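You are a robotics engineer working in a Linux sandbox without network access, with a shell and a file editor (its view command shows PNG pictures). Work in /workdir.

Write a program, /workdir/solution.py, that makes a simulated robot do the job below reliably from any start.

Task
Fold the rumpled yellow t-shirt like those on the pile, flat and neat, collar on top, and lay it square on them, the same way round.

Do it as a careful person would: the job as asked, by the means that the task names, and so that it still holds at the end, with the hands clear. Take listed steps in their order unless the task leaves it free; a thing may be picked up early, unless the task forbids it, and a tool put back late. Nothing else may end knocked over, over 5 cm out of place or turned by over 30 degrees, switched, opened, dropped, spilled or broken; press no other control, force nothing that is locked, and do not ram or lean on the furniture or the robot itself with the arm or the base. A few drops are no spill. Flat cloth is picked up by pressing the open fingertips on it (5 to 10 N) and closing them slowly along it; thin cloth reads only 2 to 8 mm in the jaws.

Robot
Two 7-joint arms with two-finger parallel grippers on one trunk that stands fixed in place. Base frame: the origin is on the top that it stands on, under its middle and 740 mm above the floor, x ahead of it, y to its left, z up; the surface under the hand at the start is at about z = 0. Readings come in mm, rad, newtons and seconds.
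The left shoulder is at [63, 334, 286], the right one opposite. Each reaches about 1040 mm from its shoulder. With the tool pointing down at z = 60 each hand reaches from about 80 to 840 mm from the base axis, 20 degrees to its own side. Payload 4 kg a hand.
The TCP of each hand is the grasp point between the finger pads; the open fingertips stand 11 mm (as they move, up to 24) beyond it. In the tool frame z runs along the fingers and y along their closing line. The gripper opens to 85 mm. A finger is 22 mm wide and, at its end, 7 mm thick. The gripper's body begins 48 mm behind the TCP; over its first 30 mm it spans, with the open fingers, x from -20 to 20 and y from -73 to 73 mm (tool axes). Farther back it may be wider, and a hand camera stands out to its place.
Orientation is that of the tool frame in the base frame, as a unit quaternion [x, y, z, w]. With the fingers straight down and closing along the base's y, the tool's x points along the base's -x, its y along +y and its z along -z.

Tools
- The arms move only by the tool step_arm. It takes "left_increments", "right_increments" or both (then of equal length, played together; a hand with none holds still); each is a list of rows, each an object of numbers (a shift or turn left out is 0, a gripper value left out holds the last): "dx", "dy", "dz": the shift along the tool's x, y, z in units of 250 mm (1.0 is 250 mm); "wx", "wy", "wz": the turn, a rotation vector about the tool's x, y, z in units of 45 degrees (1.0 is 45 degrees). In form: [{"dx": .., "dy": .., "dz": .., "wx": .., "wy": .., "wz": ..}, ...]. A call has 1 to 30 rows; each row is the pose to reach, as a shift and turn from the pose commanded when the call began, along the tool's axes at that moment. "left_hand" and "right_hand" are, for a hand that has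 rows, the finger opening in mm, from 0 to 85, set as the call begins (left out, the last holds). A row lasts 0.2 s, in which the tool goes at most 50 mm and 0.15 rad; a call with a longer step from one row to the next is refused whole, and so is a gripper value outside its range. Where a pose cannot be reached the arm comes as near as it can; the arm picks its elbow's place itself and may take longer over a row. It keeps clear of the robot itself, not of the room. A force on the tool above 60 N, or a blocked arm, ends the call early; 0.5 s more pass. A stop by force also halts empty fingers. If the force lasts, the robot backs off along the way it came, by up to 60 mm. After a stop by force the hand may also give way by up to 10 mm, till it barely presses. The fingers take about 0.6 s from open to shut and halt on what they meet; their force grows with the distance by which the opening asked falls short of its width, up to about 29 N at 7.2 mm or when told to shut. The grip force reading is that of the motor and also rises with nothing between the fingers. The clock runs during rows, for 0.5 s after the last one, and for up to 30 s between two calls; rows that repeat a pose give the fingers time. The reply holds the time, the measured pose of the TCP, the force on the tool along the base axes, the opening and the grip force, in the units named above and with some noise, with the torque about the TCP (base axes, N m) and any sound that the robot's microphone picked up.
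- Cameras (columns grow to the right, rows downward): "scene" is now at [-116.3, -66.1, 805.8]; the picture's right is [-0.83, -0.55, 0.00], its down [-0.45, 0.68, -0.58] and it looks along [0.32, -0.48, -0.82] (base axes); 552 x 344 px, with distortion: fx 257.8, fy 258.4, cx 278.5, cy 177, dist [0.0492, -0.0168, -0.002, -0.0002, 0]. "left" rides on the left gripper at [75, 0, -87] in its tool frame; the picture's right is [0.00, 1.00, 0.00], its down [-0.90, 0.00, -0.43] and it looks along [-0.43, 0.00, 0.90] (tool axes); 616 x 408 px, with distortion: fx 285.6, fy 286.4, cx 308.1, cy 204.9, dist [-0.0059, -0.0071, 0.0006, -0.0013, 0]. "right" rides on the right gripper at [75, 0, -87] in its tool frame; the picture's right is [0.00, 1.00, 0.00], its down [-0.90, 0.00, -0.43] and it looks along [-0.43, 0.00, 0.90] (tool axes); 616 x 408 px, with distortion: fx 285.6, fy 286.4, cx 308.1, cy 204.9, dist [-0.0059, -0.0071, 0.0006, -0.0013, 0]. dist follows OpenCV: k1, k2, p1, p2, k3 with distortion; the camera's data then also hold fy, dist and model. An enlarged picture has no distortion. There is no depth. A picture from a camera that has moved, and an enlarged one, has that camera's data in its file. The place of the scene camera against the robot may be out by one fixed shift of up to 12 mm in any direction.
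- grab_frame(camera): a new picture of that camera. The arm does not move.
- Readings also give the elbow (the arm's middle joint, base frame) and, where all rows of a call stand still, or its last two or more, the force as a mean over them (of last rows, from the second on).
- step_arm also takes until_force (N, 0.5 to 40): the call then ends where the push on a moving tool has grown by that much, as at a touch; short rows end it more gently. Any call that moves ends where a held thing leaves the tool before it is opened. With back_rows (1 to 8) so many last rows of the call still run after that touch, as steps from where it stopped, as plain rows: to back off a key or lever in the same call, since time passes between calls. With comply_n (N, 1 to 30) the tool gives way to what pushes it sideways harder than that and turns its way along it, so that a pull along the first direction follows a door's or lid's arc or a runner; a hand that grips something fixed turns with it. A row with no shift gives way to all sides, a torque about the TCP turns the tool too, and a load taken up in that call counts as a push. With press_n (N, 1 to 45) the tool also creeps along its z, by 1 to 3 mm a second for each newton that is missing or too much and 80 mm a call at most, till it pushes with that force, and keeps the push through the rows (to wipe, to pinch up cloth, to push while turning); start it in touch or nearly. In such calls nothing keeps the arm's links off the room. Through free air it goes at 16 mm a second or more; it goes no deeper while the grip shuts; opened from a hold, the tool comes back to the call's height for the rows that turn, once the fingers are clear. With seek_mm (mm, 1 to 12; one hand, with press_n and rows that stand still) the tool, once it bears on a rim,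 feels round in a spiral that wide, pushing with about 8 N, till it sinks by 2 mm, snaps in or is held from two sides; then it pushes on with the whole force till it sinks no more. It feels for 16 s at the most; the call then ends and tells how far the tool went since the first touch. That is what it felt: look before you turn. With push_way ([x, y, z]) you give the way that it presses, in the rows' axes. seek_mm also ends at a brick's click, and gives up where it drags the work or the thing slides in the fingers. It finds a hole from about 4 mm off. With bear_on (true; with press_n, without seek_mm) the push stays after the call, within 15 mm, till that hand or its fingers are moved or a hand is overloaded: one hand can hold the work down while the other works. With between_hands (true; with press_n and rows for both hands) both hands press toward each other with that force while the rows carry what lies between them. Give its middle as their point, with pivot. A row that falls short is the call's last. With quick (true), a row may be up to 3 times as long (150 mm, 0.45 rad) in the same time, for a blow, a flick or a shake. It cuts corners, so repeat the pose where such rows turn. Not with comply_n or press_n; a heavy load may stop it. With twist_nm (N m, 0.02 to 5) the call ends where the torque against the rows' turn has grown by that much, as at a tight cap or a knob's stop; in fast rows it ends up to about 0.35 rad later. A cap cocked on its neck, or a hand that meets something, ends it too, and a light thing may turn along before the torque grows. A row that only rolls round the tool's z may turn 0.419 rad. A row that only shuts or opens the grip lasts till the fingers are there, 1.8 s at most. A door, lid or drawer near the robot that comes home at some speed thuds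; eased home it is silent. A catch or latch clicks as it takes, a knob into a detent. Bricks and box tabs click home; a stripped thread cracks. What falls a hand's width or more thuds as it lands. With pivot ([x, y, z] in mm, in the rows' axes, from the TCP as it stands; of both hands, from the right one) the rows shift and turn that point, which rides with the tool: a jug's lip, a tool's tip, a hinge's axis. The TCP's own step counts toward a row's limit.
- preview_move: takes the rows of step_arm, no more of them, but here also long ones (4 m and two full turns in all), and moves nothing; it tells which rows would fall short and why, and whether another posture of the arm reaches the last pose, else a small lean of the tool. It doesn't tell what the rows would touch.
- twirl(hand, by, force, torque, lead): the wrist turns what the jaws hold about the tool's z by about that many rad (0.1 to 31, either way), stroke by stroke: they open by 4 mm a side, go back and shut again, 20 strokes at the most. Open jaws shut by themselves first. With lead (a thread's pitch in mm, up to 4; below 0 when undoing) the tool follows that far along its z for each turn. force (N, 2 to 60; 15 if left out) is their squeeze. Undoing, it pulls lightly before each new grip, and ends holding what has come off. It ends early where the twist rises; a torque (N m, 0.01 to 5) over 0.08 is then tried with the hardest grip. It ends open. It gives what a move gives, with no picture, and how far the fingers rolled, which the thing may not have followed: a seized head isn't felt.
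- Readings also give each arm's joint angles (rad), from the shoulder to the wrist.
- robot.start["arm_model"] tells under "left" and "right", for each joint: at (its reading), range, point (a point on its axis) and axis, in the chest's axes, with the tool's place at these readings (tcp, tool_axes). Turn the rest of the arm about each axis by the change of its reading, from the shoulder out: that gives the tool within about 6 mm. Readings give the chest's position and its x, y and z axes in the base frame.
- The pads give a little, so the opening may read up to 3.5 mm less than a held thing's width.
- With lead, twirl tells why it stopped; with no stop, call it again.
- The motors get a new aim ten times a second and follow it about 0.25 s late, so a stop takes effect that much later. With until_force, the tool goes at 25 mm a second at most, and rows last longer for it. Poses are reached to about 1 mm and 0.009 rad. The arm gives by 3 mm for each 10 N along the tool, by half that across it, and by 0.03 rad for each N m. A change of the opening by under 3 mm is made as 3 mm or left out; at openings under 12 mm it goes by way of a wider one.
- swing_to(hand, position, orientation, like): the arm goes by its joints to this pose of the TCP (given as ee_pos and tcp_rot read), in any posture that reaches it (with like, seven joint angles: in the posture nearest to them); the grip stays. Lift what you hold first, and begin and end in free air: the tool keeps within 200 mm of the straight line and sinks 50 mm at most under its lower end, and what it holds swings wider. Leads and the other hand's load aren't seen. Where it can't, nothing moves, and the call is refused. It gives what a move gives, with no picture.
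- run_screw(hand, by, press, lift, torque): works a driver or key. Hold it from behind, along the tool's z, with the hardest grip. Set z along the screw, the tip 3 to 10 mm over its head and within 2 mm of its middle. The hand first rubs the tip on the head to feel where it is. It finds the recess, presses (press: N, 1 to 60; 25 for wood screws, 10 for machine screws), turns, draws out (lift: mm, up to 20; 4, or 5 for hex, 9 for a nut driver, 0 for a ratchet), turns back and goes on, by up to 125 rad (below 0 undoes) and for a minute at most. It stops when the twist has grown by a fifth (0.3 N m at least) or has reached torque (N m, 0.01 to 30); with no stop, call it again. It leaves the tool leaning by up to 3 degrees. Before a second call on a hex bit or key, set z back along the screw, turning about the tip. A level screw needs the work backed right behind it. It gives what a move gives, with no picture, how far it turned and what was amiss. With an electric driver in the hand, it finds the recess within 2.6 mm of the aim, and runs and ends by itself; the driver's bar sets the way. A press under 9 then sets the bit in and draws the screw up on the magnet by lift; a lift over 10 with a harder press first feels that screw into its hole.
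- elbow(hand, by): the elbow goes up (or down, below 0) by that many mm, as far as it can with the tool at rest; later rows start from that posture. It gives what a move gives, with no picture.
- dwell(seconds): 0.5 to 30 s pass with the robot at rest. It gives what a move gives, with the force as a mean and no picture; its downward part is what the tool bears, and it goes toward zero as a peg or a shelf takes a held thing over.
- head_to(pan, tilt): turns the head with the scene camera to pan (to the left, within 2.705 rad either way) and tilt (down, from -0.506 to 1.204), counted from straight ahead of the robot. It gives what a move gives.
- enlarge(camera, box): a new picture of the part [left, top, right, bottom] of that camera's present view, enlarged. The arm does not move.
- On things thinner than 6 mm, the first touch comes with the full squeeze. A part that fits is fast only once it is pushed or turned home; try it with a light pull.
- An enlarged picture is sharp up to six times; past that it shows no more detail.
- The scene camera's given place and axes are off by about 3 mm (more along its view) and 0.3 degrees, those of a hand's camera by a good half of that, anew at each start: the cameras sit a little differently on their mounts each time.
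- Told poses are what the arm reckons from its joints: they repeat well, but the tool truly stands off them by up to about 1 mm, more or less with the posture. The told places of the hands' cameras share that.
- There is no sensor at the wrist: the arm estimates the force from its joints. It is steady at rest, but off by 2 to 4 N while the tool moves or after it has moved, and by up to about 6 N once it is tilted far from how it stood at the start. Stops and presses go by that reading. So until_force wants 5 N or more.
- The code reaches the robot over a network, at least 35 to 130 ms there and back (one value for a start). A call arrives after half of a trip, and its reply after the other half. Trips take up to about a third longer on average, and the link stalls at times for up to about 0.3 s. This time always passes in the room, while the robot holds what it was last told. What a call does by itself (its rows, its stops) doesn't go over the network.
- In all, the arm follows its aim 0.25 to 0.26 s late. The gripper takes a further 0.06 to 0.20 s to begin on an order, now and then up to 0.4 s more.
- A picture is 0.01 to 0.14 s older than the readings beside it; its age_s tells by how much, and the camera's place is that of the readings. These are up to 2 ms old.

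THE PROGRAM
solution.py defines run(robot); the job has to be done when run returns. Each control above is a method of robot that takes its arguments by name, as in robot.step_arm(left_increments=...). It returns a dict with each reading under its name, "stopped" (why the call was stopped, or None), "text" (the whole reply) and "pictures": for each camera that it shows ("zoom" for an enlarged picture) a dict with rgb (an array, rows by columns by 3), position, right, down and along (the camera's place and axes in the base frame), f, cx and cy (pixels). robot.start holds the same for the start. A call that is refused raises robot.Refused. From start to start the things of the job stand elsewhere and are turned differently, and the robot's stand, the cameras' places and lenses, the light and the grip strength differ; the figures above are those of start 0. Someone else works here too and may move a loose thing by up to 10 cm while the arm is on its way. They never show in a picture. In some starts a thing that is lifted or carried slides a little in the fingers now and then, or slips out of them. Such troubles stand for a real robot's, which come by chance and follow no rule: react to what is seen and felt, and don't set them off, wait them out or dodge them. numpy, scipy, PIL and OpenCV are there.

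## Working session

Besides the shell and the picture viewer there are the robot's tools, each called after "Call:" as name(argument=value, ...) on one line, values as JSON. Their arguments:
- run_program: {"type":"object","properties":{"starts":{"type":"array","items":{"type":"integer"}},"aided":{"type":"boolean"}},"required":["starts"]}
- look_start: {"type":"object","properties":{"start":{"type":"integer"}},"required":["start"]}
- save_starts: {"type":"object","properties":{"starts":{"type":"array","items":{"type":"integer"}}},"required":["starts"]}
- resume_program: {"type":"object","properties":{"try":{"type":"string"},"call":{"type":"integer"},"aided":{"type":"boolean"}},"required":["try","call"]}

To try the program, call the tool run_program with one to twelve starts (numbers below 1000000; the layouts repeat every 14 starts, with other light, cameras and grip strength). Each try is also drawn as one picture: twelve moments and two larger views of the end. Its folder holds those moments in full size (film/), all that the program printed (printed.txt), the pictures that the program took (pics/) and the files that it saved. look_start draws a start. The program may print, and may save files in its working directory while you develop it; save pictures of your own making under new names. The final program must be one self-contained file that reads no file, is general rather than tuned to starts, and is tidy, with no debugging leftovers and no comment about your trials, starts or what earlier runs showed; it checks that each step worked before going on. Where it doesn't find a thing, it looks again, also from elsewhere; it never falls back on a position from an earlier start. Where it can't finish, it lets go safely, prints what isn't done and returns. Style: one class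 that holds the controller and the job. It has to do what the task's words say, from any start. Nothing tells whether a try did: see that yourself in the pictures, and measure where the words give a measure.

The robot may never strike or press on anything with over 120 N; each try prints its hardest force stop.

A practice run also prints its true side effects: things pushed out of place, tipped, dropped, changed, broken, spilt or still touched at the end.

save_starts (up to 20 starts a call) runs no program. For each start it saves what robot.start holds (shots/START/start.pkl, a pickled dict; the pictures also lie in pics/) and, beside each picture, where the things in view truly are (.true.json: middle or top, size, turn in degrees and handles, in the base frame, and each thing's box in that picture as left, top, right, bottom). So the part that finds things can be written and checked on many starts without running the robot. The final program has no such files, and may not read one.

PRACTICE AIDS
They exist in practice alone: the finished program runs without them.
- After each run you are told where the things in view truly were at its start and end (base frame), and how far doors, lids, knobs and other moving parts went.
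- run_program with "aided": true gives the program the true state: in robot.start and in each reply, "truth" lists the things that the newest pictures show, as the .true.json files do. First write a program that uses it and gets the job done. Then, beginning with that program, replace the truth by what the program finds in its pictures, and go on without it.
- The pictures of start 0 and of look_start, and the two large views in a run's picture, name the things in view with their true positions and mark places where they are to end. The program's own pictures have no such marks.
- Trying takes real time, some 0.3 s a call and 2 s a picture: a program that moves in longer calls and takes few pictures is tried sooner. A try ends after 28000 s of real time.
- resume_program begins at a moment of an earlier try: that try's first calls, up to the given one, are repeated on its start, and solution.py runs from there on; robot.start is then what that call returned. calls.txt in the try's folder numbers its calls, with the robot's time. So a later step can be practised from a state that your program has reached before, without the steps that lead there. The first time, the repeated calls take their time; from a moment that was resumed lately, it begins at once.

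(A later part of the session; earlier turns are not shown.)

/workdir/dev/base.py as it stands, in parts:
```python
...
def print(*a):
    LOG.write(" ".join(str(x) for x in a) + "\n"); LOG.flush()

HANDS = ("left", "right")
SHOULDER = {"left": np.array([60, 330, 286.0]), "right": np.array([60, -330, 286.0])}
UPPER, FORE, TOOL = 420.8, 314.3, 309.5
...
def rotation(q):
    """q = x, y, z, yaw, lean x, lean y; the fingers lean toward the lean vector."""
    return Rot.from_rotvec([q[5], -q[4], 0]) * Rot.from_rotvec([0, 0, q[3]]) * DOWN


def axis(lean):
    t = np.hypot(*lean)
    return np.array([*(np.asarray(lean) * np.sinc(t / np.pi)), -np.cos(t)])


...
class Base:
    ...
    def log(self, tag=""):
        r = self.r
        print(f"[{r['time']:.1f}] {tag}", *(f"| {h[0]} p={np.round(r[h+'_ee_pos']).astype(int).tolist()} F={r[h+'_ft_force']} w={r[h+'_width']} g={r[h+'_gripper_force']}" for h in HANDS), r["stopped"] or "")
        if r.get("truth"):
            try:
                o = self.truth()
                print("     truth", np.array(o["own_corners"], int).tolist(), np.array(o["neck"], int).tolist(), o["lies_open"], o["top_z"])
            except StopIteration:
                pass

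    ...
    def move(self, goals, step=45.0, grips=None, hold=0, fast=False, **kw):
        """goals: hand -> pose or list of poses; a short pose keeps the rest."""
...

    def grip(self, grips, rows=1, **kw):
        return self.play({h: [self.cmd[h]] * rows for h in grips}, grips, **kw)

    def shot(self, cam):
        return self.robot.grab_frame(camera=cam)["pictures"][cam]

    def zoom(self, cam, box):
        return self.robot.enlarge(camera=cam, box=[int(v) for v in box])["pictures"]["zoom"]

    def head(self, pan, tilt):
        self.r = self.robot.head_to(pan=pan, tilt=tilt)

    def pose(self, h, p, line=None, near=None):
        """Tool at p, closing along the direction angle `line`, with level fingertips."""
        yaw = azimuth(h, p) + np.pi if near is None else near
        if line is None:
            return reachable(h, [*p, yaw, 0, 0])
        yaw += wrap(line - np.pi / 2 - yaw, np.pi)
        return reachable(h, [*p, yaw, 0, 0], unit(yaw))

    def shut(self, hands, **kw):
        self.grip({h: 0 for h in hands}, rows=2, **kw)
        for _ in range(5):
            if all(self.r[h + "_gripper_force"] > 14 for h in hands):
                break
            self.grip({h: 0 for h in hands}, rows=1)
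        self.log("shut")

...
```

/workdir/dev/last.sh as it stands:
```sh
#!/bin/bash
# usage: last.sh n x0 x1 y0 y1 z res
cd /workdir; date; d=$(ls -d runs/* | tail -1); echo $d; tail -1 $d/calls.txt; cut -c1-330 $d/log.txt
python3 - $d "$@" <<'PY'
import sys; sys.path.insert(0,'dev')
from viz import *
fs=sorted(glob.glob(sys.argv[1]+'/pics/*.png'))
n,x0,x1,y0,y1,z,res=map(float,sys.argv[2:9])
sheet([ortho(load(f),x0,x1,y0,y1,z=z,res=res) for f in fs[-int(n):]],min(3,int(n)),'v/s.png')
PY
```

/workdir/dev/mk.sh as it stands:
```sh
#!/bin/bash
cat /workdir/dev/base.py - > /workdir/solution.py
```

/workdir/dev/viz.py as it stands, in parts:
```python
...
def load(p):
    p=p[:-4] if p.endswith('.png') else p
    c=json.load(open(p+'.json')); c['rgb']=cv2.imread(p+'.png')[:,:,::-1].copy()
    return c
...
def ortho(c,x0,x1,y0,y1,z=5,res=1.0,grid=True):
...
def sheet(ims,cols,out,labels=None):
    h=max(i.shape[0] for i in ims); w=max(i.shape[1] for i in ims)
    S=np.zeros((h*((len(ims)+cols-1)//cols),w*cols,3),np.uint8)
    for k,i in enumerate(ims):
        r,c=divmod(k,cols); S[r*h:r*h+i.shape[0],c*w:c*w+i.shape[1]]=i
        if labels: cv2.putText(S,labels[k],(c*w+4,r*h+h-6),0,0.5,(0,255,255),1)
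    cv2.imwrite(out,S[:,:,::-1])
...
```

View /workdir/v/s.png

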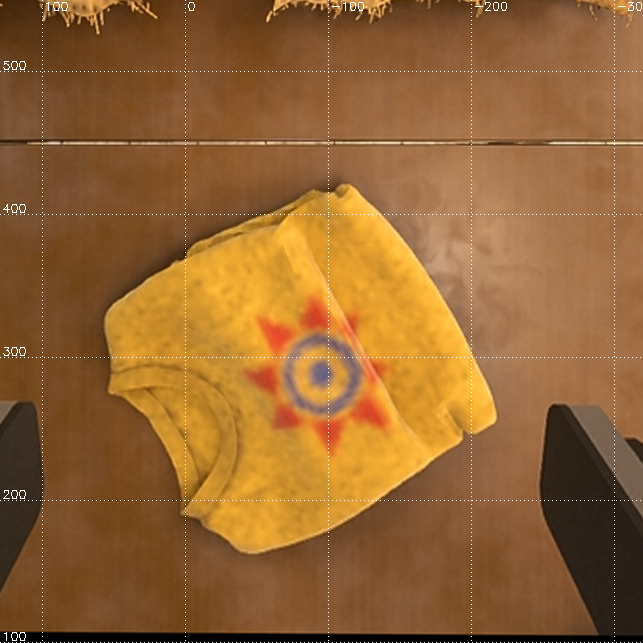

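View /workdir/v/t.png

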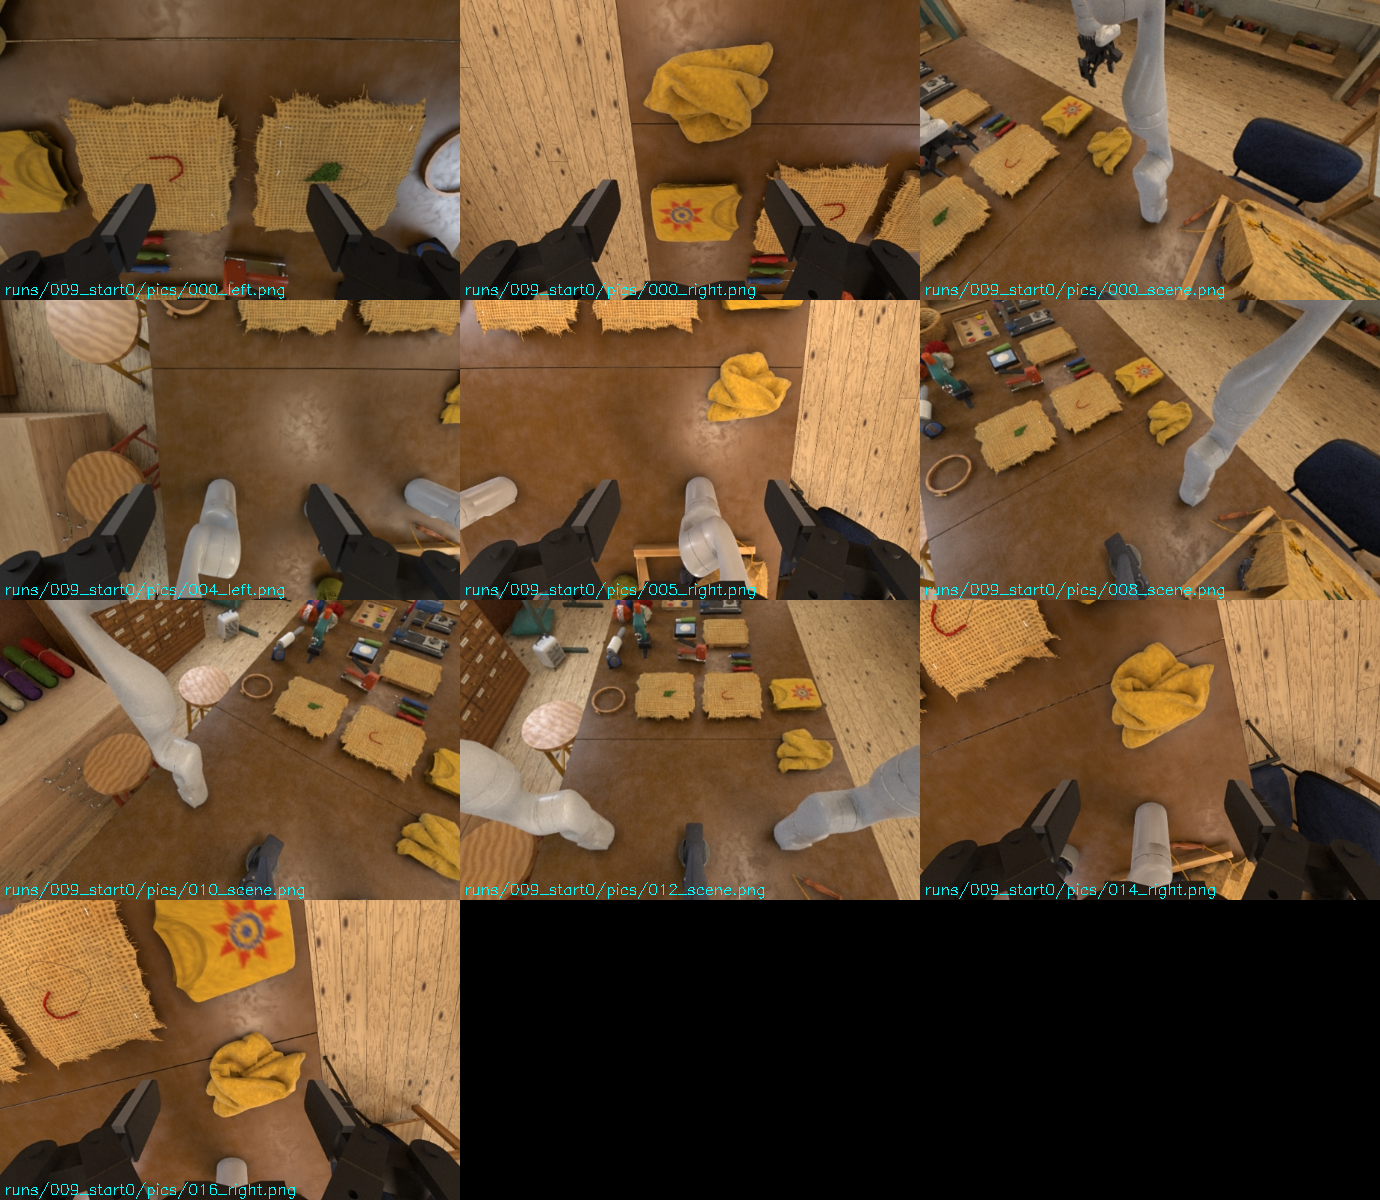

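```bash
cd /workdir; dev/mk.sh <<'EOF'

def run(robot):
    b = Base(robot)
    corner = np.array([420, -112.0]); centre = np.array([297, -93.0])
    d = (corner - centre) / np.linalg.norm(corner - centre)
    a = np.arctan2(d[1], d[0])
    p = corner - 22 * d
    q = b.pose("right", [*p, 28], a)
    print("pose", q)
    b.move({"right": q + [0, 0, 70, 0, 0, 0]}, grips={"right": 50}, fast=True)
    b.move({"right": q}, step=35)
    b.grip({"right": 50}, rows=3, press_n=8)
    b.log("pressed")
    b.shut(["right"], press_n=8)
    b.head(-0.6, 1.0)
    yaw0 = b.cmd["right"][3]
    def at(x, y, z, h):
        return [x, y, z, yaw0 + (h - a), 0, 0]
    b.move({"right": [at(*p, 42, a), at(430, -140, 45, -0.5), at(450, -200, 45, -0.9), at(470, -280, 50, -1.2), at(520, -350, 80, -1.0)]}, step=30)
    b.log("mid")
    b.zoom("scene", [160, 60, 400, 240])
    b.move({"right": [at(590, -420, 86, -0.85), at(690, -500, 84, -0.85), at(762, -582, 76, -0.88)]}, step=30)
    b.log("end")
    b.zoom("scene", [200, 40, 440, 200])
    b.grip({"right": 40})
    b.move({"right": b.cmd["right"] + [0, 0, 110, 0, 0, 0]}, step=30)
    b.move({"right": b.pose("right", [640, -470, 330])}, fast=True, grips={"right": 85})
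    b.shot("right")
    b.log("look")
EOF
```

```text
(no output)
```

Call:
resume_program(try="015_start8", call=100, aided=true)

```text
start 8: the program ran to its end; ended at 207 s after 13 calls; force stops 0; side effects: none; picture: runs/016_start8/film.png
truly, at the start (base frame, mm): yellow t-shirt middle [404.0, -424.0, 26.0], its own corners (two of the hem, then the upper outer ends) [[386.0, -417.0, 1.0], [420.0, -475.0, 1.0], [442.0, -511.0, 5.0], [339.0, -350.0, 1.0]], the middle of its top edge [404.0, -539.0, 1.0], 24% lying open; heart practice frame middle [681.0, -186.0, 25.0], turned 90.0 degrees; folded yellow t-shirt middle [682.0, -485.0, 31.0], turned 1.0 degrees; folded yellow t-shirt middle [689.0, -474.0, 10.0], turned -1.0 degrees; leaf practice frame middle [678.0, 140.0, 25.0], turned 90.0 degrees
truly, at the end (base frame, mm): yellow t-shirt middle [609.0, -465.0, 38.0], its own corners (two of the hem, then the upper outer ends) [[503.0, -441.0, 2.0], [674.0, -367.0, 41.0], [582.0, -433.0, 39.0], [586.0, -415.0, 15.0]], the middle of its top edge [616.0, -357.0, 9.0], 29% lying open; folded yellow t-shirt middle [695.0, -495.0, 31.0], turned 2.0 degrees; folded yellow t-shirt middle [692.0, -476.0, 10.0], turned -1.0 degrees; heart practice frame middle [681.0, -186.0, 25.0], turned 90.0 degrees; punch needle middle [875.0, -246.0, 11.0], turned 92.0 degrees
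```

```bash
cd /workdir; dev/last.sh 3 350 850 -680 -200 45 1.0; python3 dev/viz.py 3 1.0 'runs/016_start8/pics/*.png'; cp v/s.png v/t.png;  dev/last.sh 3 350 850 -680 -200 45 1.0 >/dev/null
```

```text
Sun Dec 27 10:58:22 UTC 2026
runs/016_start8
113 206.5 s grab_frame
pose [ 398.25787024 -108.64145963   28.            4.55912878    0.
    0.        ]
[191.9] pressed | l p=[329, 199, 347] F=[-0.1, -0.5, 0.0] w=39.6 g=0.1 | r p=[397, -107, 27] F=[0.2, 2.0, 7.5] w=50.8 g=1.7 
     truth [[196, -98, 2], [357, 11, 3], [280, -74, 11], [272, -62, 1]] [238, 16, 2] 0.32 37.0
[194.4] shut | l p=[329, 199, 347] F=[0.0, -0.4, 0.0] w=39.6 g=0.1 | r p=[397, -107, 31] F=[-1.6, 2.3, 9.2] w=7.1 g=23.1 
     truth [[210, -100, 2], [369, 9, 3], [293, -75, 10], [283, -61, 1]] [252, 16, 2] 0.31 42.0
[199.1] mid | l p=[329, 199, 347] F=[-0.1, -0.5, 0.0] w=39.6 g=0.1 | r p=[519, -351, 80] F=[0.2, 2.1, -0.9] w=6.9 g=21.8 
     truth [[383, -221, 2], [573, -250, 5], [461, -255, 13], [464, -239, 1]] [497, -166, 2] 0.3 91.0
   note: ['right hand out of reach, approached as far as the arm can: row 10 (row 10: joint 1 at its end (1 is at the shoulder); short by 19.0 mm and 0.0 rad)']
[202.7] end | l p=[329, 199, 347] F=[0.0, -0.5, 0.0] w=39.6 g=0.0 | r p=[694, -508, 84] F=[0.1, 0.9, 0.8] w=6.9 g=21.9 
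     truth [[503, -441, 2], [674, -367, 41], [583, -433, 41], [586, -415, 16]] [616, -356, 13] 0.27 96.0
   note: ['right hand out of reach, approached as far as the arm can: row 1 (row 1: joint 1 at its end (1 is at the shoulder); short by 16.0 mm and 0.0 rad)']
[206.4] look | l p=[329, 199, 347] F=[0.1, -0.4, 0.0] w=39.6 g=0.1 | r p=[639, -470, 330] F=[0.4, 1.2, 0.1] w=84.9 g=0.3 
     truth [[503, -441, 2], [674, -367, 41], [582, -433, 39], [586, -415, 15]] [616, -357, 9] 0.29 80.0
```

View /workdir/v/s.png

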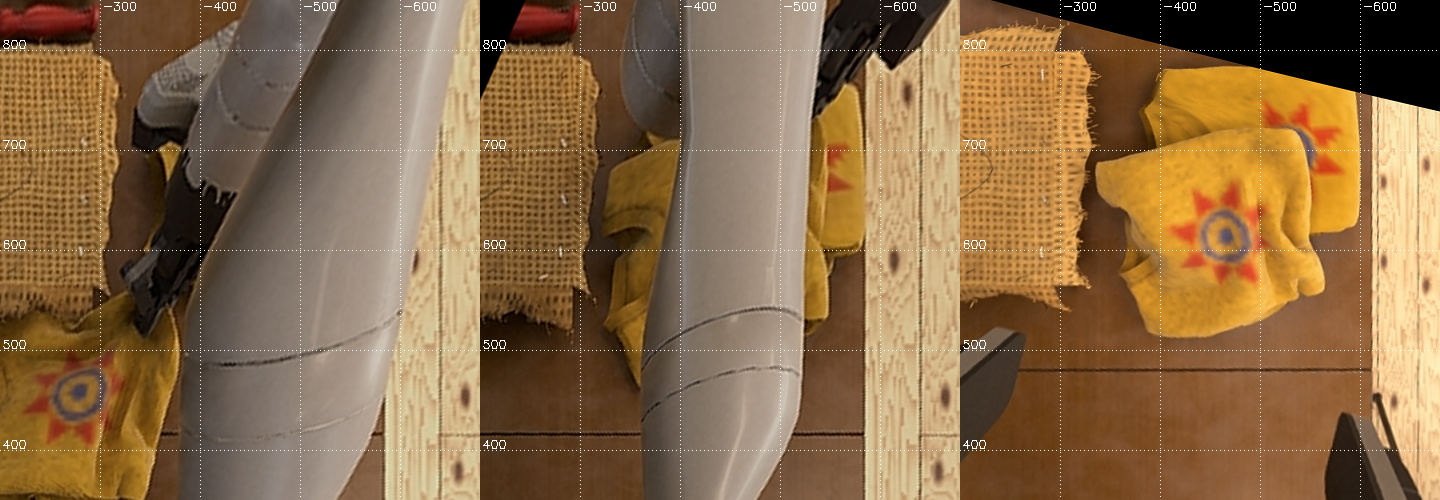

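View /workdir/runs/016_start8/film.png

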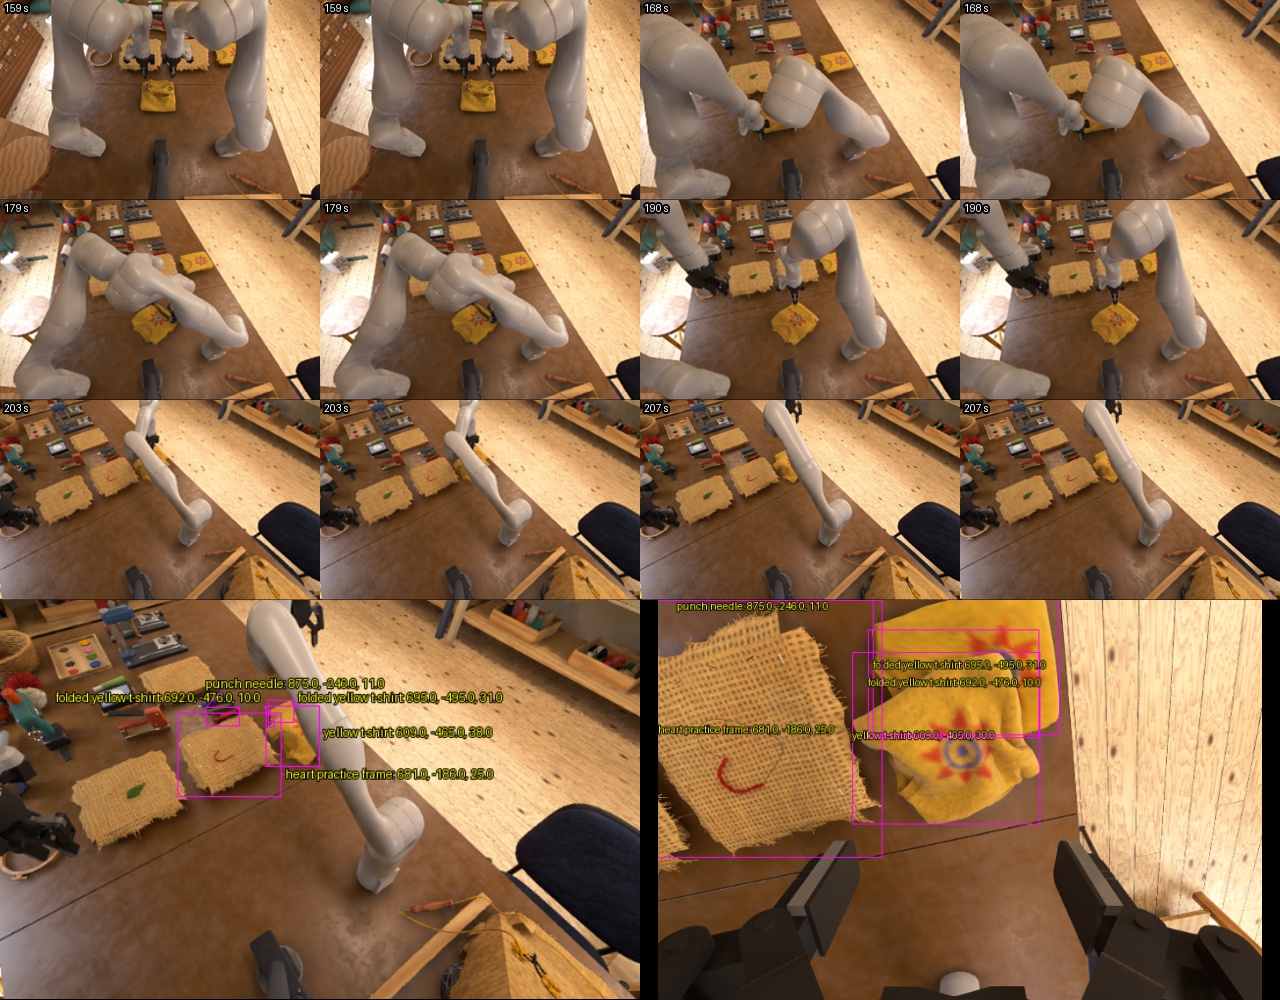

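```bash
cd /workdir; python3 - <<'E'
import pickle, numpy as np
np.set_printoptions(precision=3,suppress=True,linewidth=200)
for s in (0,2,4,8,11):
    d=pickle.load(open(f'shots/{s}/start.pkl','rb'))
    if s==0: print(d.keys())
    for h in ('left','right'):
        m=d['arm_model'][h]
        if s==0:
            for k,v in m.items():
                if isinstance(v,list) and isinstance(v[0],dict):
                    for j in v: print(h,j)
                else: print(h,k,v)
        print(s,h,d[h+'_joint angles'],d[h+'_elbow'],d[h+'_ee_pos'])
    print(d['chest position'])
E
```

```text
dict_keys(['stopped', 'text', 'time', 'left_ee_pos', 'left_tcp_rot', 'left_ft_force', 'left_moment', 'left_width', 'left_gripper_force', 'left_joint angles', 'left_elbow', 'right_ee_pos', 'right_tcp_rot', 'right_ft_force', 'right_moment', 'right_width', 'right_gripper_force', 'right_joint angles', 'right_elbow', 'chest position', 'chest axes', 'head pan, tilt', 'pictures', 'arm_model'])
left at [0.68661, 0.78732, 0.06283, 0.73374, -0.04468, 1.62089, 2.49652]
left range [[-3.05433, 3.05433], [-2.19911, 2.19911], [-3.05433, 3.05433], [0.03491, 2.53073], [-3.05433, 3.05433], [-2.04204, 2.04204], [-3.05433, 3.05433]]
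left point [[60.0, 330.0, -128.3], [63.4, 334.2, 0.0], [182.7, 244.6, 148.5], [294.2, 145.0, 296.7], [456.8, 14.8, 307.0], [541.2, -48.9, 312.3], [541.2, -49.1, 144.9]]
left axis [[0.0, 0.0, -1.0], [0.634, 0.7734, 0.0], [0.5479, -0.4492, 0.7057], [0.5984, 0.7999, 0.0445], [0.7984, -0.6001, 0.0507], [0.6008, 0.7994, -0.0001], [0.0004, -0.0004, -1.0]]
left slides [False, False, False, False, False, False, False]
left tcp [541.2, -49.2, 2.8]
left tool_axes [[-1.0, -0.0005, -0.0004], [-0.0005, 1.0, -0.0004], [0.0004, -0.0004, -1.0]]
0 left [0.686, 0.787, 0.063, 0.733, -0.045, 1.621, 2.496] [294.1, 145.1, 582.0] [541.4, -49.1, 288.8]
right at [-0.00471, 0.11729, 0.56392, 1.59209, -0.06196, 1.45054, -2.56738]
right range [[-3.05433, 3.05433], [-2.19911, 2.19911], [-3.05433, 3.05433], [0.03491, 2.53073], [-3.05433, 3.05433], [-2.04204, 2.04204], [-3.05433, 3.05433]]
right point [[60.0, -330.0, -128.3], [60.0, -335.4, 0.0], [84.6, -341.9, 209.0], [112.6, -336.6, 417.5], [289.9, -443.4, 392.1], [378.3, -500.3, 379.3], [378.3, -500.3, 211.9]]
right axis [[0.0, 0.0, 1.0], [0.0047, 1.0, 0.0], [-0.1171, 0.0005, -0.9931], [0.5348, 0.8427, -0.0626], [-0.8341, 0.5383, 0.1201], [0.5421, 0.8403, -0.0012], [0.0007, 0.001, 1.0]]
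right slides [False, False, False, False, False, False, False]
right tcp [378.2, -500.5, 69.8]
right tool_axes [[-1.0, -0.0013, 0.0007], [-0.0013, 1.0, -0.001], [-0.0007, -0.001, -1.0]]
0 right [-0.005, 0.117, 0.564, 1.592, -0.061, 1.45, -2.567] [113.0, -337.1, 703.0] [378.3, -500.5, 355.5]
[-0.1, -0.0, 285.8]
2 left [-0.127, 0.375, 0.508, 1.361, -0.18, 1.449, -2.515] [215.1, 356.3, 675.8] [472.2, 533.3, 327.4]
2 right [0.867, 0.456, 0.0, 1.405, 0.0, 1.281, 2.274] [184.0, -192.0, 664.1] [373.6, 42.4, 264.6]
[-0.1, 0.0, 285.8]
4 left [0.899, 0.661, 0.185, 1.04, -0.115, 1.449, 2.403] [225.9, 131.2, 617.2] [452.4, -83.9, 268.8]
4 right [-0.351, 0.318, 0.45, 1.37, -0.136, 1.485, -2.347] [183.8, -382.1, 685.0] [408.0, -600.1, 347.4]
[-0.3, -0.0, 286.0]
8 left [0.873, 0.658, 0.171, 0.775, -0.106, 1.712, 2.388] [230.1, 136.0, 618.1] [453.1, -82.6, 353.2]
8 right [-0.016, 0.246, 0.653, 1.517, -0.15, 1.429, -2.464] [165.9, -338.0, 692.9] [413.5, -527.6, 338.2]
[-0.0, -0.2, 285.9]
11 left [0.705, 0.529, 0.0, 0.96, 0.0, 1.651, 2.436] [225.1, 197.1, 648.8] [459.8, -11.4, 365.0]
11 right [0.148, 0.279, 0.74, 1.655, -0.194, 1.285, -2.513] [180.2, -319.0, 689.0] [427.5, -490.9, 289.7]
[0.0, -0.1, 285.6]
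```

```bash
cd /workdir; python3 - <<'E'
import re
s=open('dev/base.py').read()
s=s.replace('''        if r.get("truth"):
            try:''','''        print("     joints", r["left_joint angles"], r["right_joint angles"])
        if r.get("truth"):
            t = r["truth"]; t = t["things"] if isinstance(t, dict) else t
            print("     pile", [(o.get("middle"), o.get("turn")) for o in t if o["name"].startswith("folded")])
            try:''')
s=s.replace('''    def grip(self, grips''','''    def swing(self, h, q):
        s = 1 if h == "right" else -1
        w = q[:3] - TOOL * axis(q[4:]) - SHOULDER[h]
        d, r, az = np.linalg.norm(w), np.hypot(*w[:2]), np.arctan2(w[1], w[0])
        j2 = np.pi / 2 - np.arctan2(w[2], r) - np.arccos(np.clip((d * d + UPPER ** 2 - FORE ** 2) / (2 * UPPER * d), -1, 1))
        j4 = np.pi - np.arccos(np.clip((UPPER ** 2 + FORE ** 2 - d * d) / (2 * UPPER * FORE), -1, 1))
        like = [s * az, j2, 0, j4, 0, np.pi - j2 - j4, s * (q[3] - az - np.pi)]
        self.r = self.robot.swing_to(hand=h, position=[float(v) for v in q[:3]], orientation=[float(v) for v in rotation(q).as_quat()], like=[float(v) for v in like])
        print("   like", np.round(like, 2).tolist())
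        self.cmd[h] = np.array(q, float)

    def grip(self, grips''')
open('dev/base.py','w').write(s)
E
cat shots/0/pics/000_scene.true.json | head -60
dev/mk.sh <<'EOF'

def run(robot):
    b = Base(robot)
    b.log("start")
    corner = np.array([420, -112.0]); centre = np.array([297, -93.0])
    d = (corner - centre) / np.linalg.norm(corner - centre)
    a = np.arctan2(d[1], d[0])
    p = corner - 22 * d
    q = b.pose("right", [*p, 28], a)
    b.swing("right", q + [0, 0, 120, 0, 0, 0])
    b.log("swung")
    b.move({"right": q}, step=35, grips={"right": 50})
    b.grip({"right": 50}, rows=3, press_n=8)
    b.shut(["right"], press_n=8)
    b.head(-0.6, 1.0)
    yaw0 = b.cmd["right"][3]
    def at(x, y, z, h):
        return [x, y, z, yaw0 + (h - a), 0, 0]
    b.move({"right": [at(*p, 42, a), at(430, -140, 45, -0.5), at(450, -200, 45, -0.9), at(470, -270, 60, -1.1), at(520, -320, 110, -0.9)]}, step=30)
    b.log("mid")
    b.move({"right": [at(590, -390, 120, -0.85), at(680, -490, 120, -0.85)]}, step=30)
    b.shot("right")
    b.log("on")
    b.move({"right": [at(735, -555, 105, -0.88), at(762, -582, 78, -0.88)]}, step=20)
    b.shot("right")
    b.log("end")
    b.grip({"right": 40})
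    b.move({"right": b.cmd["right"] + [0, 0, 110, 0, 0, 0]}, step=30)
    b.move({"right": b.pose("right", [670, -470, 330])}, fast=True, grips={"right": 85})
    b.shot("right")
    b.log("look")
EOF
```

```text
{"time_s": 0.0, "things": [{"name": "yellow t-shirt", "centre": [379.0, -457.0, 26.0], "corners": [[289.0, -357.0, 7.0], [335.0, -563.0, 8.0], [487.0, -503.0, 5.0], [455.0, -390.0, 23.0]], "top_z": 73.0, "own_corners": [[362.0, -449.0, 1.0], [391.0, -510.0, 1.0], [409.0, -547.0, 5.0], [321.0, -378.0, 1.0]], "lies_open": 0.24, "neck": [369.0, -572.0, 1.0], "box": [201, 145, 254, 200]}, {"name": "heart practice frame", "centre": [681.0, -187.0, 25.0], "size": [284.0, 292.0, 50.0], "yaw": 90.0, "tilt": 0, "foot_top_z": [0.0, 50.0], "box": [59, 142, 171, 230]}, {"name": "leaf practice frame", "centre": [678.0, 139.0, 25.0], "size": [286.0, 290.0, 50.0], "yaw": 90.0, "tilt": 0, "foot_top_z": [0.0, 50.0], "box": [-8, 201, 89, 326]}, {"name": "folded yellow t-shirt", "centre": [682.0, -485.0, 31.0], "size": [189.0, 229.0, 21.0], "yaw": 1.0, "tilt": 0, "foot_top_z": [21.0, 42.0], "box": [145, 110, 207, 154]}]}
```

Call:
resume_program(try="015_start8", call=100, aided=true)

```text
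start 8: the program ran to its end; ended at 211 s after 14 calls; force stops 0; side effects: none; picture: runs/017_start8/film.png
truly, at the start (base frame, mm): yellow t-shirt middle [404.0, -424.0, 26.0], its own corners (two of the hem, then the upper outer ends) [[386.0, -417.0, 1.0], [420.0, -475.0, 1.0], [442.0, -511.0, 5.0], [339.0, -350.0, 1.0]], the middle of its top edge [404.0, -539.0, 1.0], 24% lying open; heart practice frame middle [681.0, -186.0, 25.0], turned 90.0 degrees; folded yellow t-shirt middle [682.0, -485.0, 31.0], turned 1.0 degrees; folded yellow t-shirt middle [689.0, -474.0, 10.0], turned -1.0 degrees; leaf practice frame middle [678.0, 140.0, 25.0], turned 90.0 degrees
truly, at the end (base frame, mm): yellow t-shirt middle [680.0, -522.0, 51.0], its own corners (two of the hem, then the upper outer ends) [[539.0, -489.0, 12.0], [740.0, -433.0, 53.0], [663.0, -489.0, 53.0], [656.0, -462.0, 47.0]], the middle of its top edge [691.0, -397.0, 43.0], 33% lying open; folded yellow t-shirt middle [682.0, -485.0, 31.0], turned 1.0 degrees; folded yellow t-shirt middle [689.0, -474.0, 10.0], turned -1.0 degrees; heart practice frame middle [681.0, -186.0, 25.0], turned 90.0 degrees; punch needle middle [875.0, -246.0, 11.0], turned 92.0 degrees
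```

```bash
cd /workdir; sed -i 's/o.get("middle"), o.get("turn")/o["centre"], o["yaw"]/' dev/base.py; dev/last.sh 3 450 850 -680 -280 55 0.8
```

```text
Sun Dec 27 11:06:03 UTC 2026
runs/017_start8
114 211.3 s grab_frame
[187.1] start | l p=[329, 199, 347] F=[0.2, -0.5, 0.1] w=39.6 g=0.2 | r p=[380, -80, 376] F=[1.4, 1.4, -0.3] w=85.1 g=0.0 
     joints [0.609, -0.024, 0.161, 1.756, 0.002, 1.419, -0.003] [-1.367, -0.262, -1.817, 1.548, -0.138, 1.309, -0.469]
     pile []
     truth [[196, -98, 2], [356, 11, 3], [280, -74, 11], [271, -62, 1]] [238, 16, 2] 0.32 39.0
   like [0.58, 0.42, 0.0, 1.89, 0.0, 0.83, 0.84]
[192.7] swung | l p=[329, 199, 347] F=[0.4, -0.6, 0.1] w=39.6 g=0.0 | r p=[398, -108, 148] F=[0.0, 1.4, -0.4] w=85.1 g=0.1 
     joints [0.609, -0.024, 0.161, 1.756, 0.002, 1.417, -0.003] [0.552, 0.422, -0.031, 1.89, 0.014, 0.829, 0.826]
     pile []
     truth [[196, -98, 2], [356, 11, 3], [280, -74, 11], [271, -62, 1]] [238, 16, 2] 0.32 39.0
[196.8] shut | l p=[329, 199, 347] F=[0.3, -0.6, 0.1] w=39.6 g=0.0 | r p=[398, -107, 32] F=[-0.9, 1.9, 8.0] w=7.1 g=25.8 
     joints [0.609, -0.024, 0.161, 1.756, 0.002, 1.417, -0.003] [0.546, 0.658, -0.04, 1.997, 0.035, 0.485, 0.812]
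     pile []
     truth [[208, -101, 2], [366, 10, 3], [291, -75, 11], [280, -61, 1]] [249, 16, 2] 0.31 40.0
[201.3] mid | l p=[329, 199, 347] F=[0.4, -0.5, 0.1] w=39.6 g=0.1 | r p=[520, -321, 109] F=[1.4, 0.6, -1.0] w=6.9 g=26.0 
     joints [0.609, -0.024, 0.159, 1.756, 0.002, 1.417, -0.003] [0.133, 0.585, 0.164, 1.756, -0.113, 0.806, 0.749]
     pile [(None, None), (None, None)]
     truth [[376, -213, 2], [564, -224, 4], [458, -237, 12], [459, -220, 1]] [482, -145, 2] 0.28 116.0
[203.7] on | l p=[329, 199, 347] F=[0.4, -0.6, 0.1] w=39.6 g=0.1 | r p=[679, -491, 120] F=[0.3, 1.7, -0.9] w=6.9 g=25.7 
     joints [0.609, -0.024, 0.159, 1.756, 0.002, 1.417, -0.003] [-0.199, 0.948, 0.134, 0.953, -0.11, 1.246, 1.031]
     pile [(None, None), (None, None)]
     truth [[503, -405, 2], [660, -351, 39], [584, -398, 52], [587, -385, 23]] [606, -327, 26] 0.27 127.0
[206.0] end | l p=[329, 199, 347] F=[0.3, -0.6, 0.2] w=39.6 g=0.2 | r p=[762, -582, 80] F=[-0.3, 1.5, 1.1] w=6.9 g=25.6 
     joints [0.609, -0.024, 0.159, 1.756, 0.002, 1.417, -0.003] [-0.314, 1.201, 0.133, 0.532, -0.126, 1.274, 1.075]
     pile [(None, None), (None, None)]
     truth [[539, -487, 14], [740, -433, 54], [663, -489, 54], [656, -462, 47]] [690, -397, 43] 0.32 88.0
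[211.3] look | l p=[329, 199, 347] F=[0.4, -0.7, 0.1] w=39.6 g=0.1 | r p=[669, -469, 331] F=[0.7, 1.4, 0.1] w=84.9 g=0.1 
     joints [0.609, -0.024, 0.159, 1.756, 0.002, 1.417, -0.003] [-0.14, 0.836, 0.33, 0.513, -0.243, 1.791, 0.075]
     pile [(None, None), (None, None)]
     truth [[539, -489, 12], [740, -433, 53], [663, -489, 53], [656, -462, 47]] [691, -397, 43] 0.33 78.0
```

View /workdir/v/s.png

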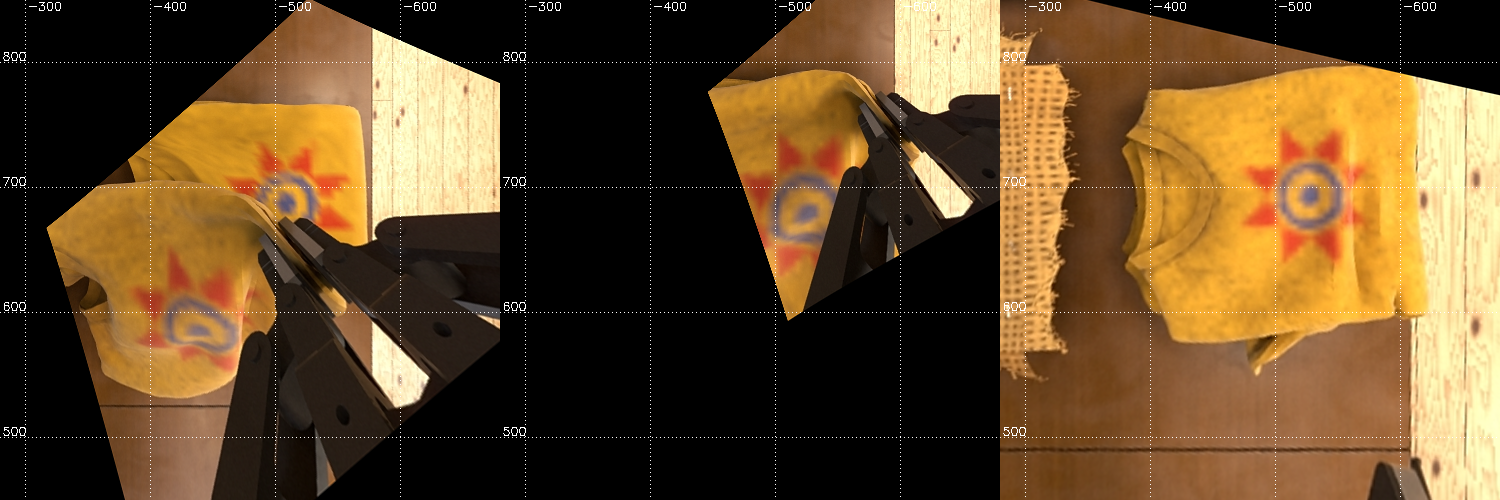

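View /workdir/runs/017_start8/film.png

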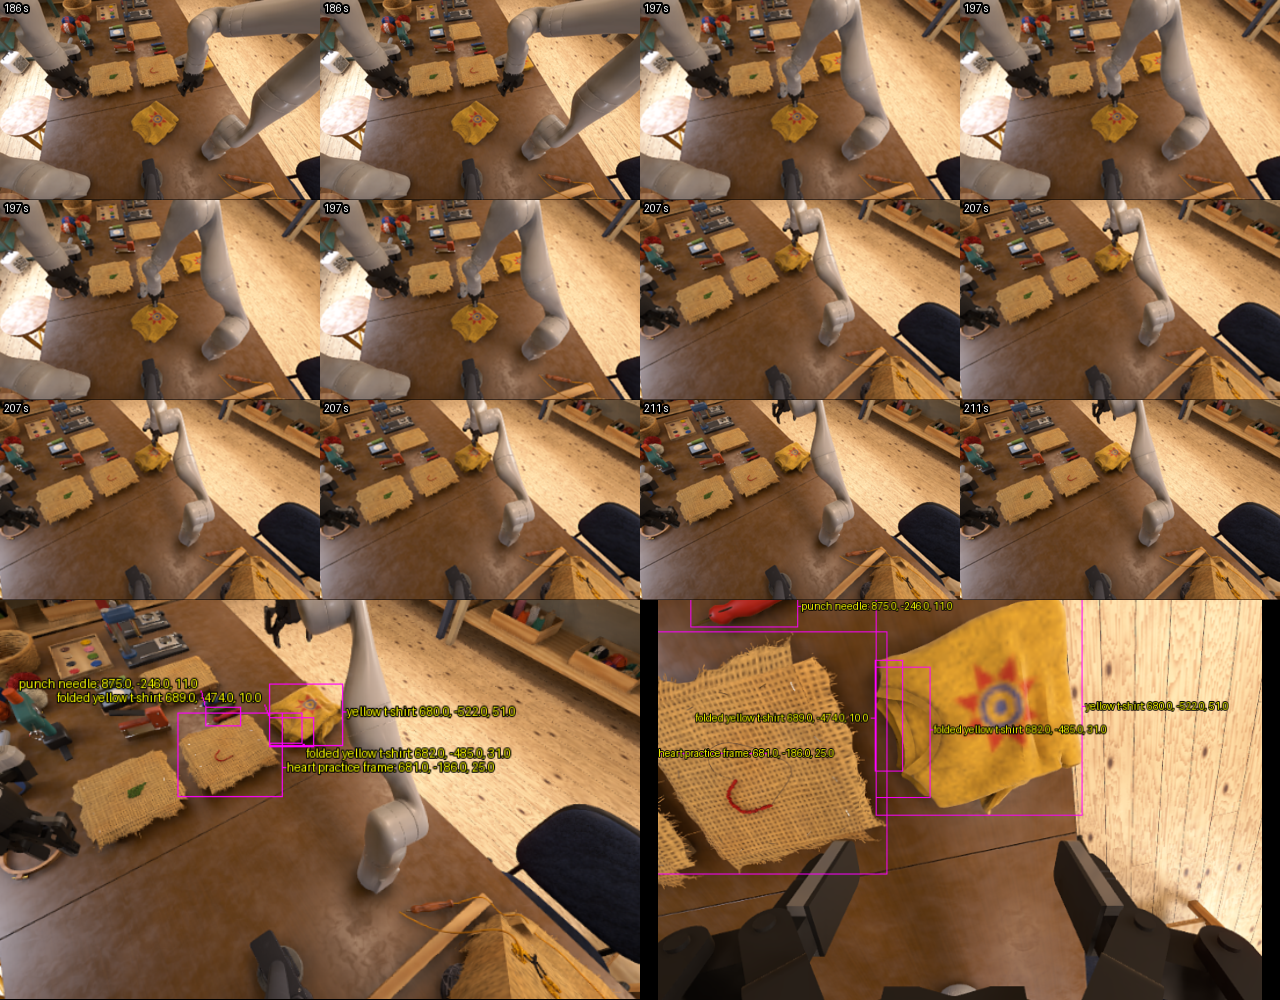

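```bash
cd /workdir; ls runs/012_start8/pics; tail -8 runs/012_start8/calls.txt; tail -6 runs/012_start8/log.txt | cut -c1-250; sed -n '/^def run/,$p' runs/012_start8/solution.py;  python3 - <<'E'
import sys; sys.path.insert(0,'dev')
from viz import *
fs=sorted(glob.glob('runs/012_start8/pics/*.png'))
sheet([ortho(load(f),20,560,-270,270,z=10,res=0.9) for f in fs[-2:]],2,'v/s.png')
E
```

```text
087_zoom.json
087_zoom.png
103_zoom.json
103_zoom.png
67 118.6 s step_arm
68 122.9 s step_arm
69 124.1 s step_arm
70 126.4 s step_arm
71 128.4 s step_arm
72 131.1 s step_arm
73 133.7 s step_arm
74 133.7 s enlarge
[122.9] over | l p=[86, -46, 33] F=[0.0, -1.7, 1.5] w=2.3 g=18.4 | r p=[385, 25, 33] F=[0.6, -0.4, 1.1] w=2.1 g=21.9 
     truth [[67, -55, 19], [69, 63, 23], [373, 9, 5], [395, 19, 5]] [477, 19, 2] 0.53 50.0
[126.4] off | l p=[87, -46, 142] F=[-0.8, -1.4, -0.6] w=30.4 g=0.0 | r p=[385, 24, 143] F=[0.4, 1.8, 0.9] w=29.9 g=0.0 
     truth [[59, -59, 21], [68, 56, 23], [372, 19, 21], [393, 10, 21]] [476, 20, 2] 0.55 35.0
[133.7] look | l p=[371, 20, 448] F=[-1.7, -1.2, 0.7] w=84.9 g=0.1 | r p=[249, -331, 347] F=[0.9, 1.5, -0.1] w=85.1 g=0.2 
     truth [[59, -59, 21], [68, 56, 23], [372, 19, 21], [393, 10, 21]] [476, 20, 2] 0.55 35.0
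def run(robot):
    b = Base(robot)
    b.move({"right": b.pose("right", [150, -30, 200], np.pi / 2, near=np.pi), "left": b.pose("left", [378, 240, 250], np.pi / 2)}, fast=True)
    fold(b, {"right": ([88, 150], np.pi / 2), "left": ([372, 232], np.pi / 2)}, 109, 1)
    b.move({"left": b.pose("left", [350, 300, 250])}, fast=True)
    look(b, "right")
    b.move({"right": b.pose("right", [378, -220, 250], np.pi / 2)}, fast=True)
    b.move({"left": b.pose("left", [150, 30, 200], np.pi / 2, near=np.pi)}, fast=True)
    fold(b, {"left": ([88, -120], np.pi / 2), "right": ([385, -190], np.pi / 2)}, -79, -1)
    b.move({"right": b.pose("right", [350, -300, 250])}, fast=True)
    look(b, "left")
```

View /workdir/v/s.png

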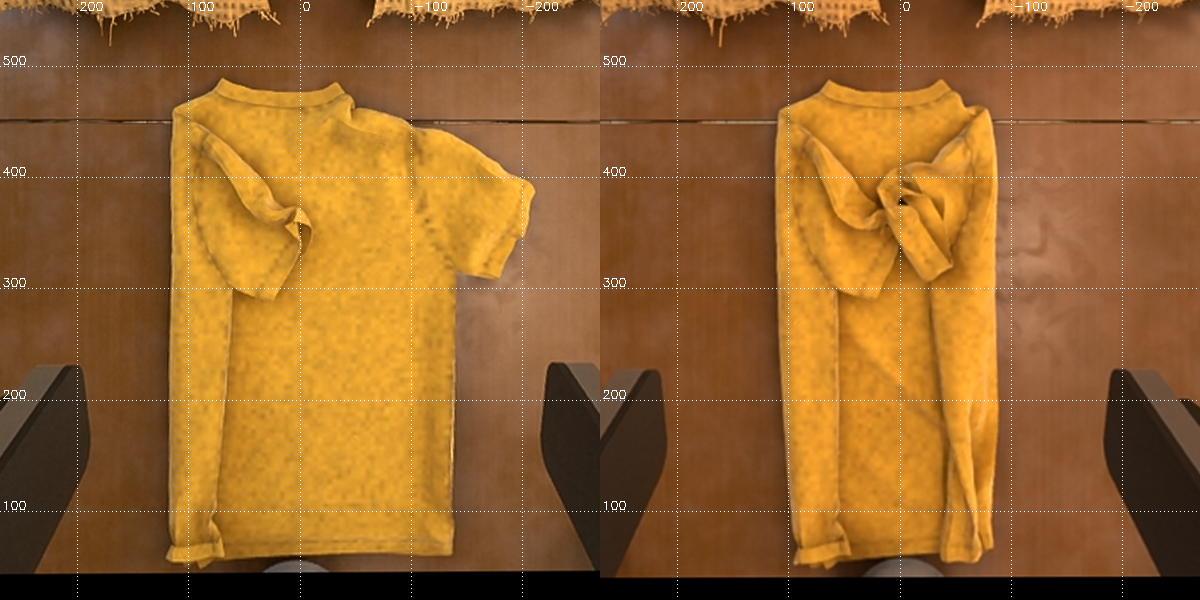

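```bash
cd /workdir; dev/mk.sh <<'EOF'

def run(robot):
    b = Base(robot)
    b.log("start")
    b.head(0, 1.05)
    b.swing("left", np.array([450, 130, 200, 1.5 * np.pi, 0, 0]))
    b.swing("right", np.array([450, -110, 200, 0.5 * np.pi, 0, 0]))
    def go(ws, **kw):
        b.move({"left": [[x, 92, z, 1.5 * np.pi, l, 0] for x, z, l in ws], "right": [[x, -68, z, 0.5 * np.pi, l, 0] for x, z, l in ws]}, **kw)
    go([(449, 80, -0.1), (449, 28, -0.1)], grips={h: 40 for h in HANDS})
    b.grip({h: 40 for h in HANDS}, rows=3, press_n=8)
    b.log("pressed")
    b.shut(HANDS, press_n=8)
    go([(449, 40, -0.1), (489, 45, -0.1)], step=25)
    b.log("shifted")
    go([(300, 205, 0)], step=40, hold=1)
    b.zoom("scene", [170, 70, 390, 260])
    b.log("apex")
    go([(285, 205, 0), (135, 75, 0), (112, 40, 0)], step=35)
    b.log("down")
    b.grip({h: 30 for h in HANDS})
    b.move({h: b.cmd[h] + [0, 0, 110, 0, 0, 0] for h in HANDS}, step=30)
    b.move({"left": b.pose("left", [330, 200, 350]), "right": b.pose("right", [300, -200, 300])}, fast=True)
    b.swing("left", b.pose("left", [330, 330, 350]))
    b.swing("right", np.array([300, 20, 380, np.pi, 0.25, 0]))
    b.grip({"right": 85}, rows=2)
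    b.zoom("right", [150, 20, 470, 330])
    b.log("look")
EOF
```

```text
(no output)
```

Call:
resume_program(try="012_start8", call=73, aided=true)

```text
start 8: the program ran to its end; ended at 184 s after 22 calls; force stops 0; side effects: none; picture: runs/018_start8/film.png
truly, at the start (base frame, mm): yellow t-shirt middle [404.0, -424.0, 26.0], its own corners (two of the hem, then the upper outer ends) [[386.0, -417.0, 1.0], [420.0, -475.0, 1.0], [442.0, -511.0, 5.0], [339.0, -350.0, 1.0]], the middle of its top edge [404.0, -539.0, 1.0], 24% lying open; heart practice frame middle [681.0, -186.0, 25.0], turned 90.0 degrees; folded yellow t-shirt middle [682.0, -485.0, 31.0], turned 1.0 degrees; folded yellow t-shirt middle [689.0, -474.0, 10.0], turned -1.0 degrees; leaf practice frame middle [678.0, 140.0, 25.0], turned 90.0 degrees
truly, at the end (base frame, mm): yellow t-shirt middle [190.0, 16.0, 14.0], its own corners (two of the hem, then the upper outer ends) [[111.0, 0.0, 14.0], [119.0, 76.0, 11.0], [157.0, 20.0, 5.0], [177.0, -53.0, 9.0]], the middle of its top edge [134.0, 21.0, 37.0], 26% lying open
```

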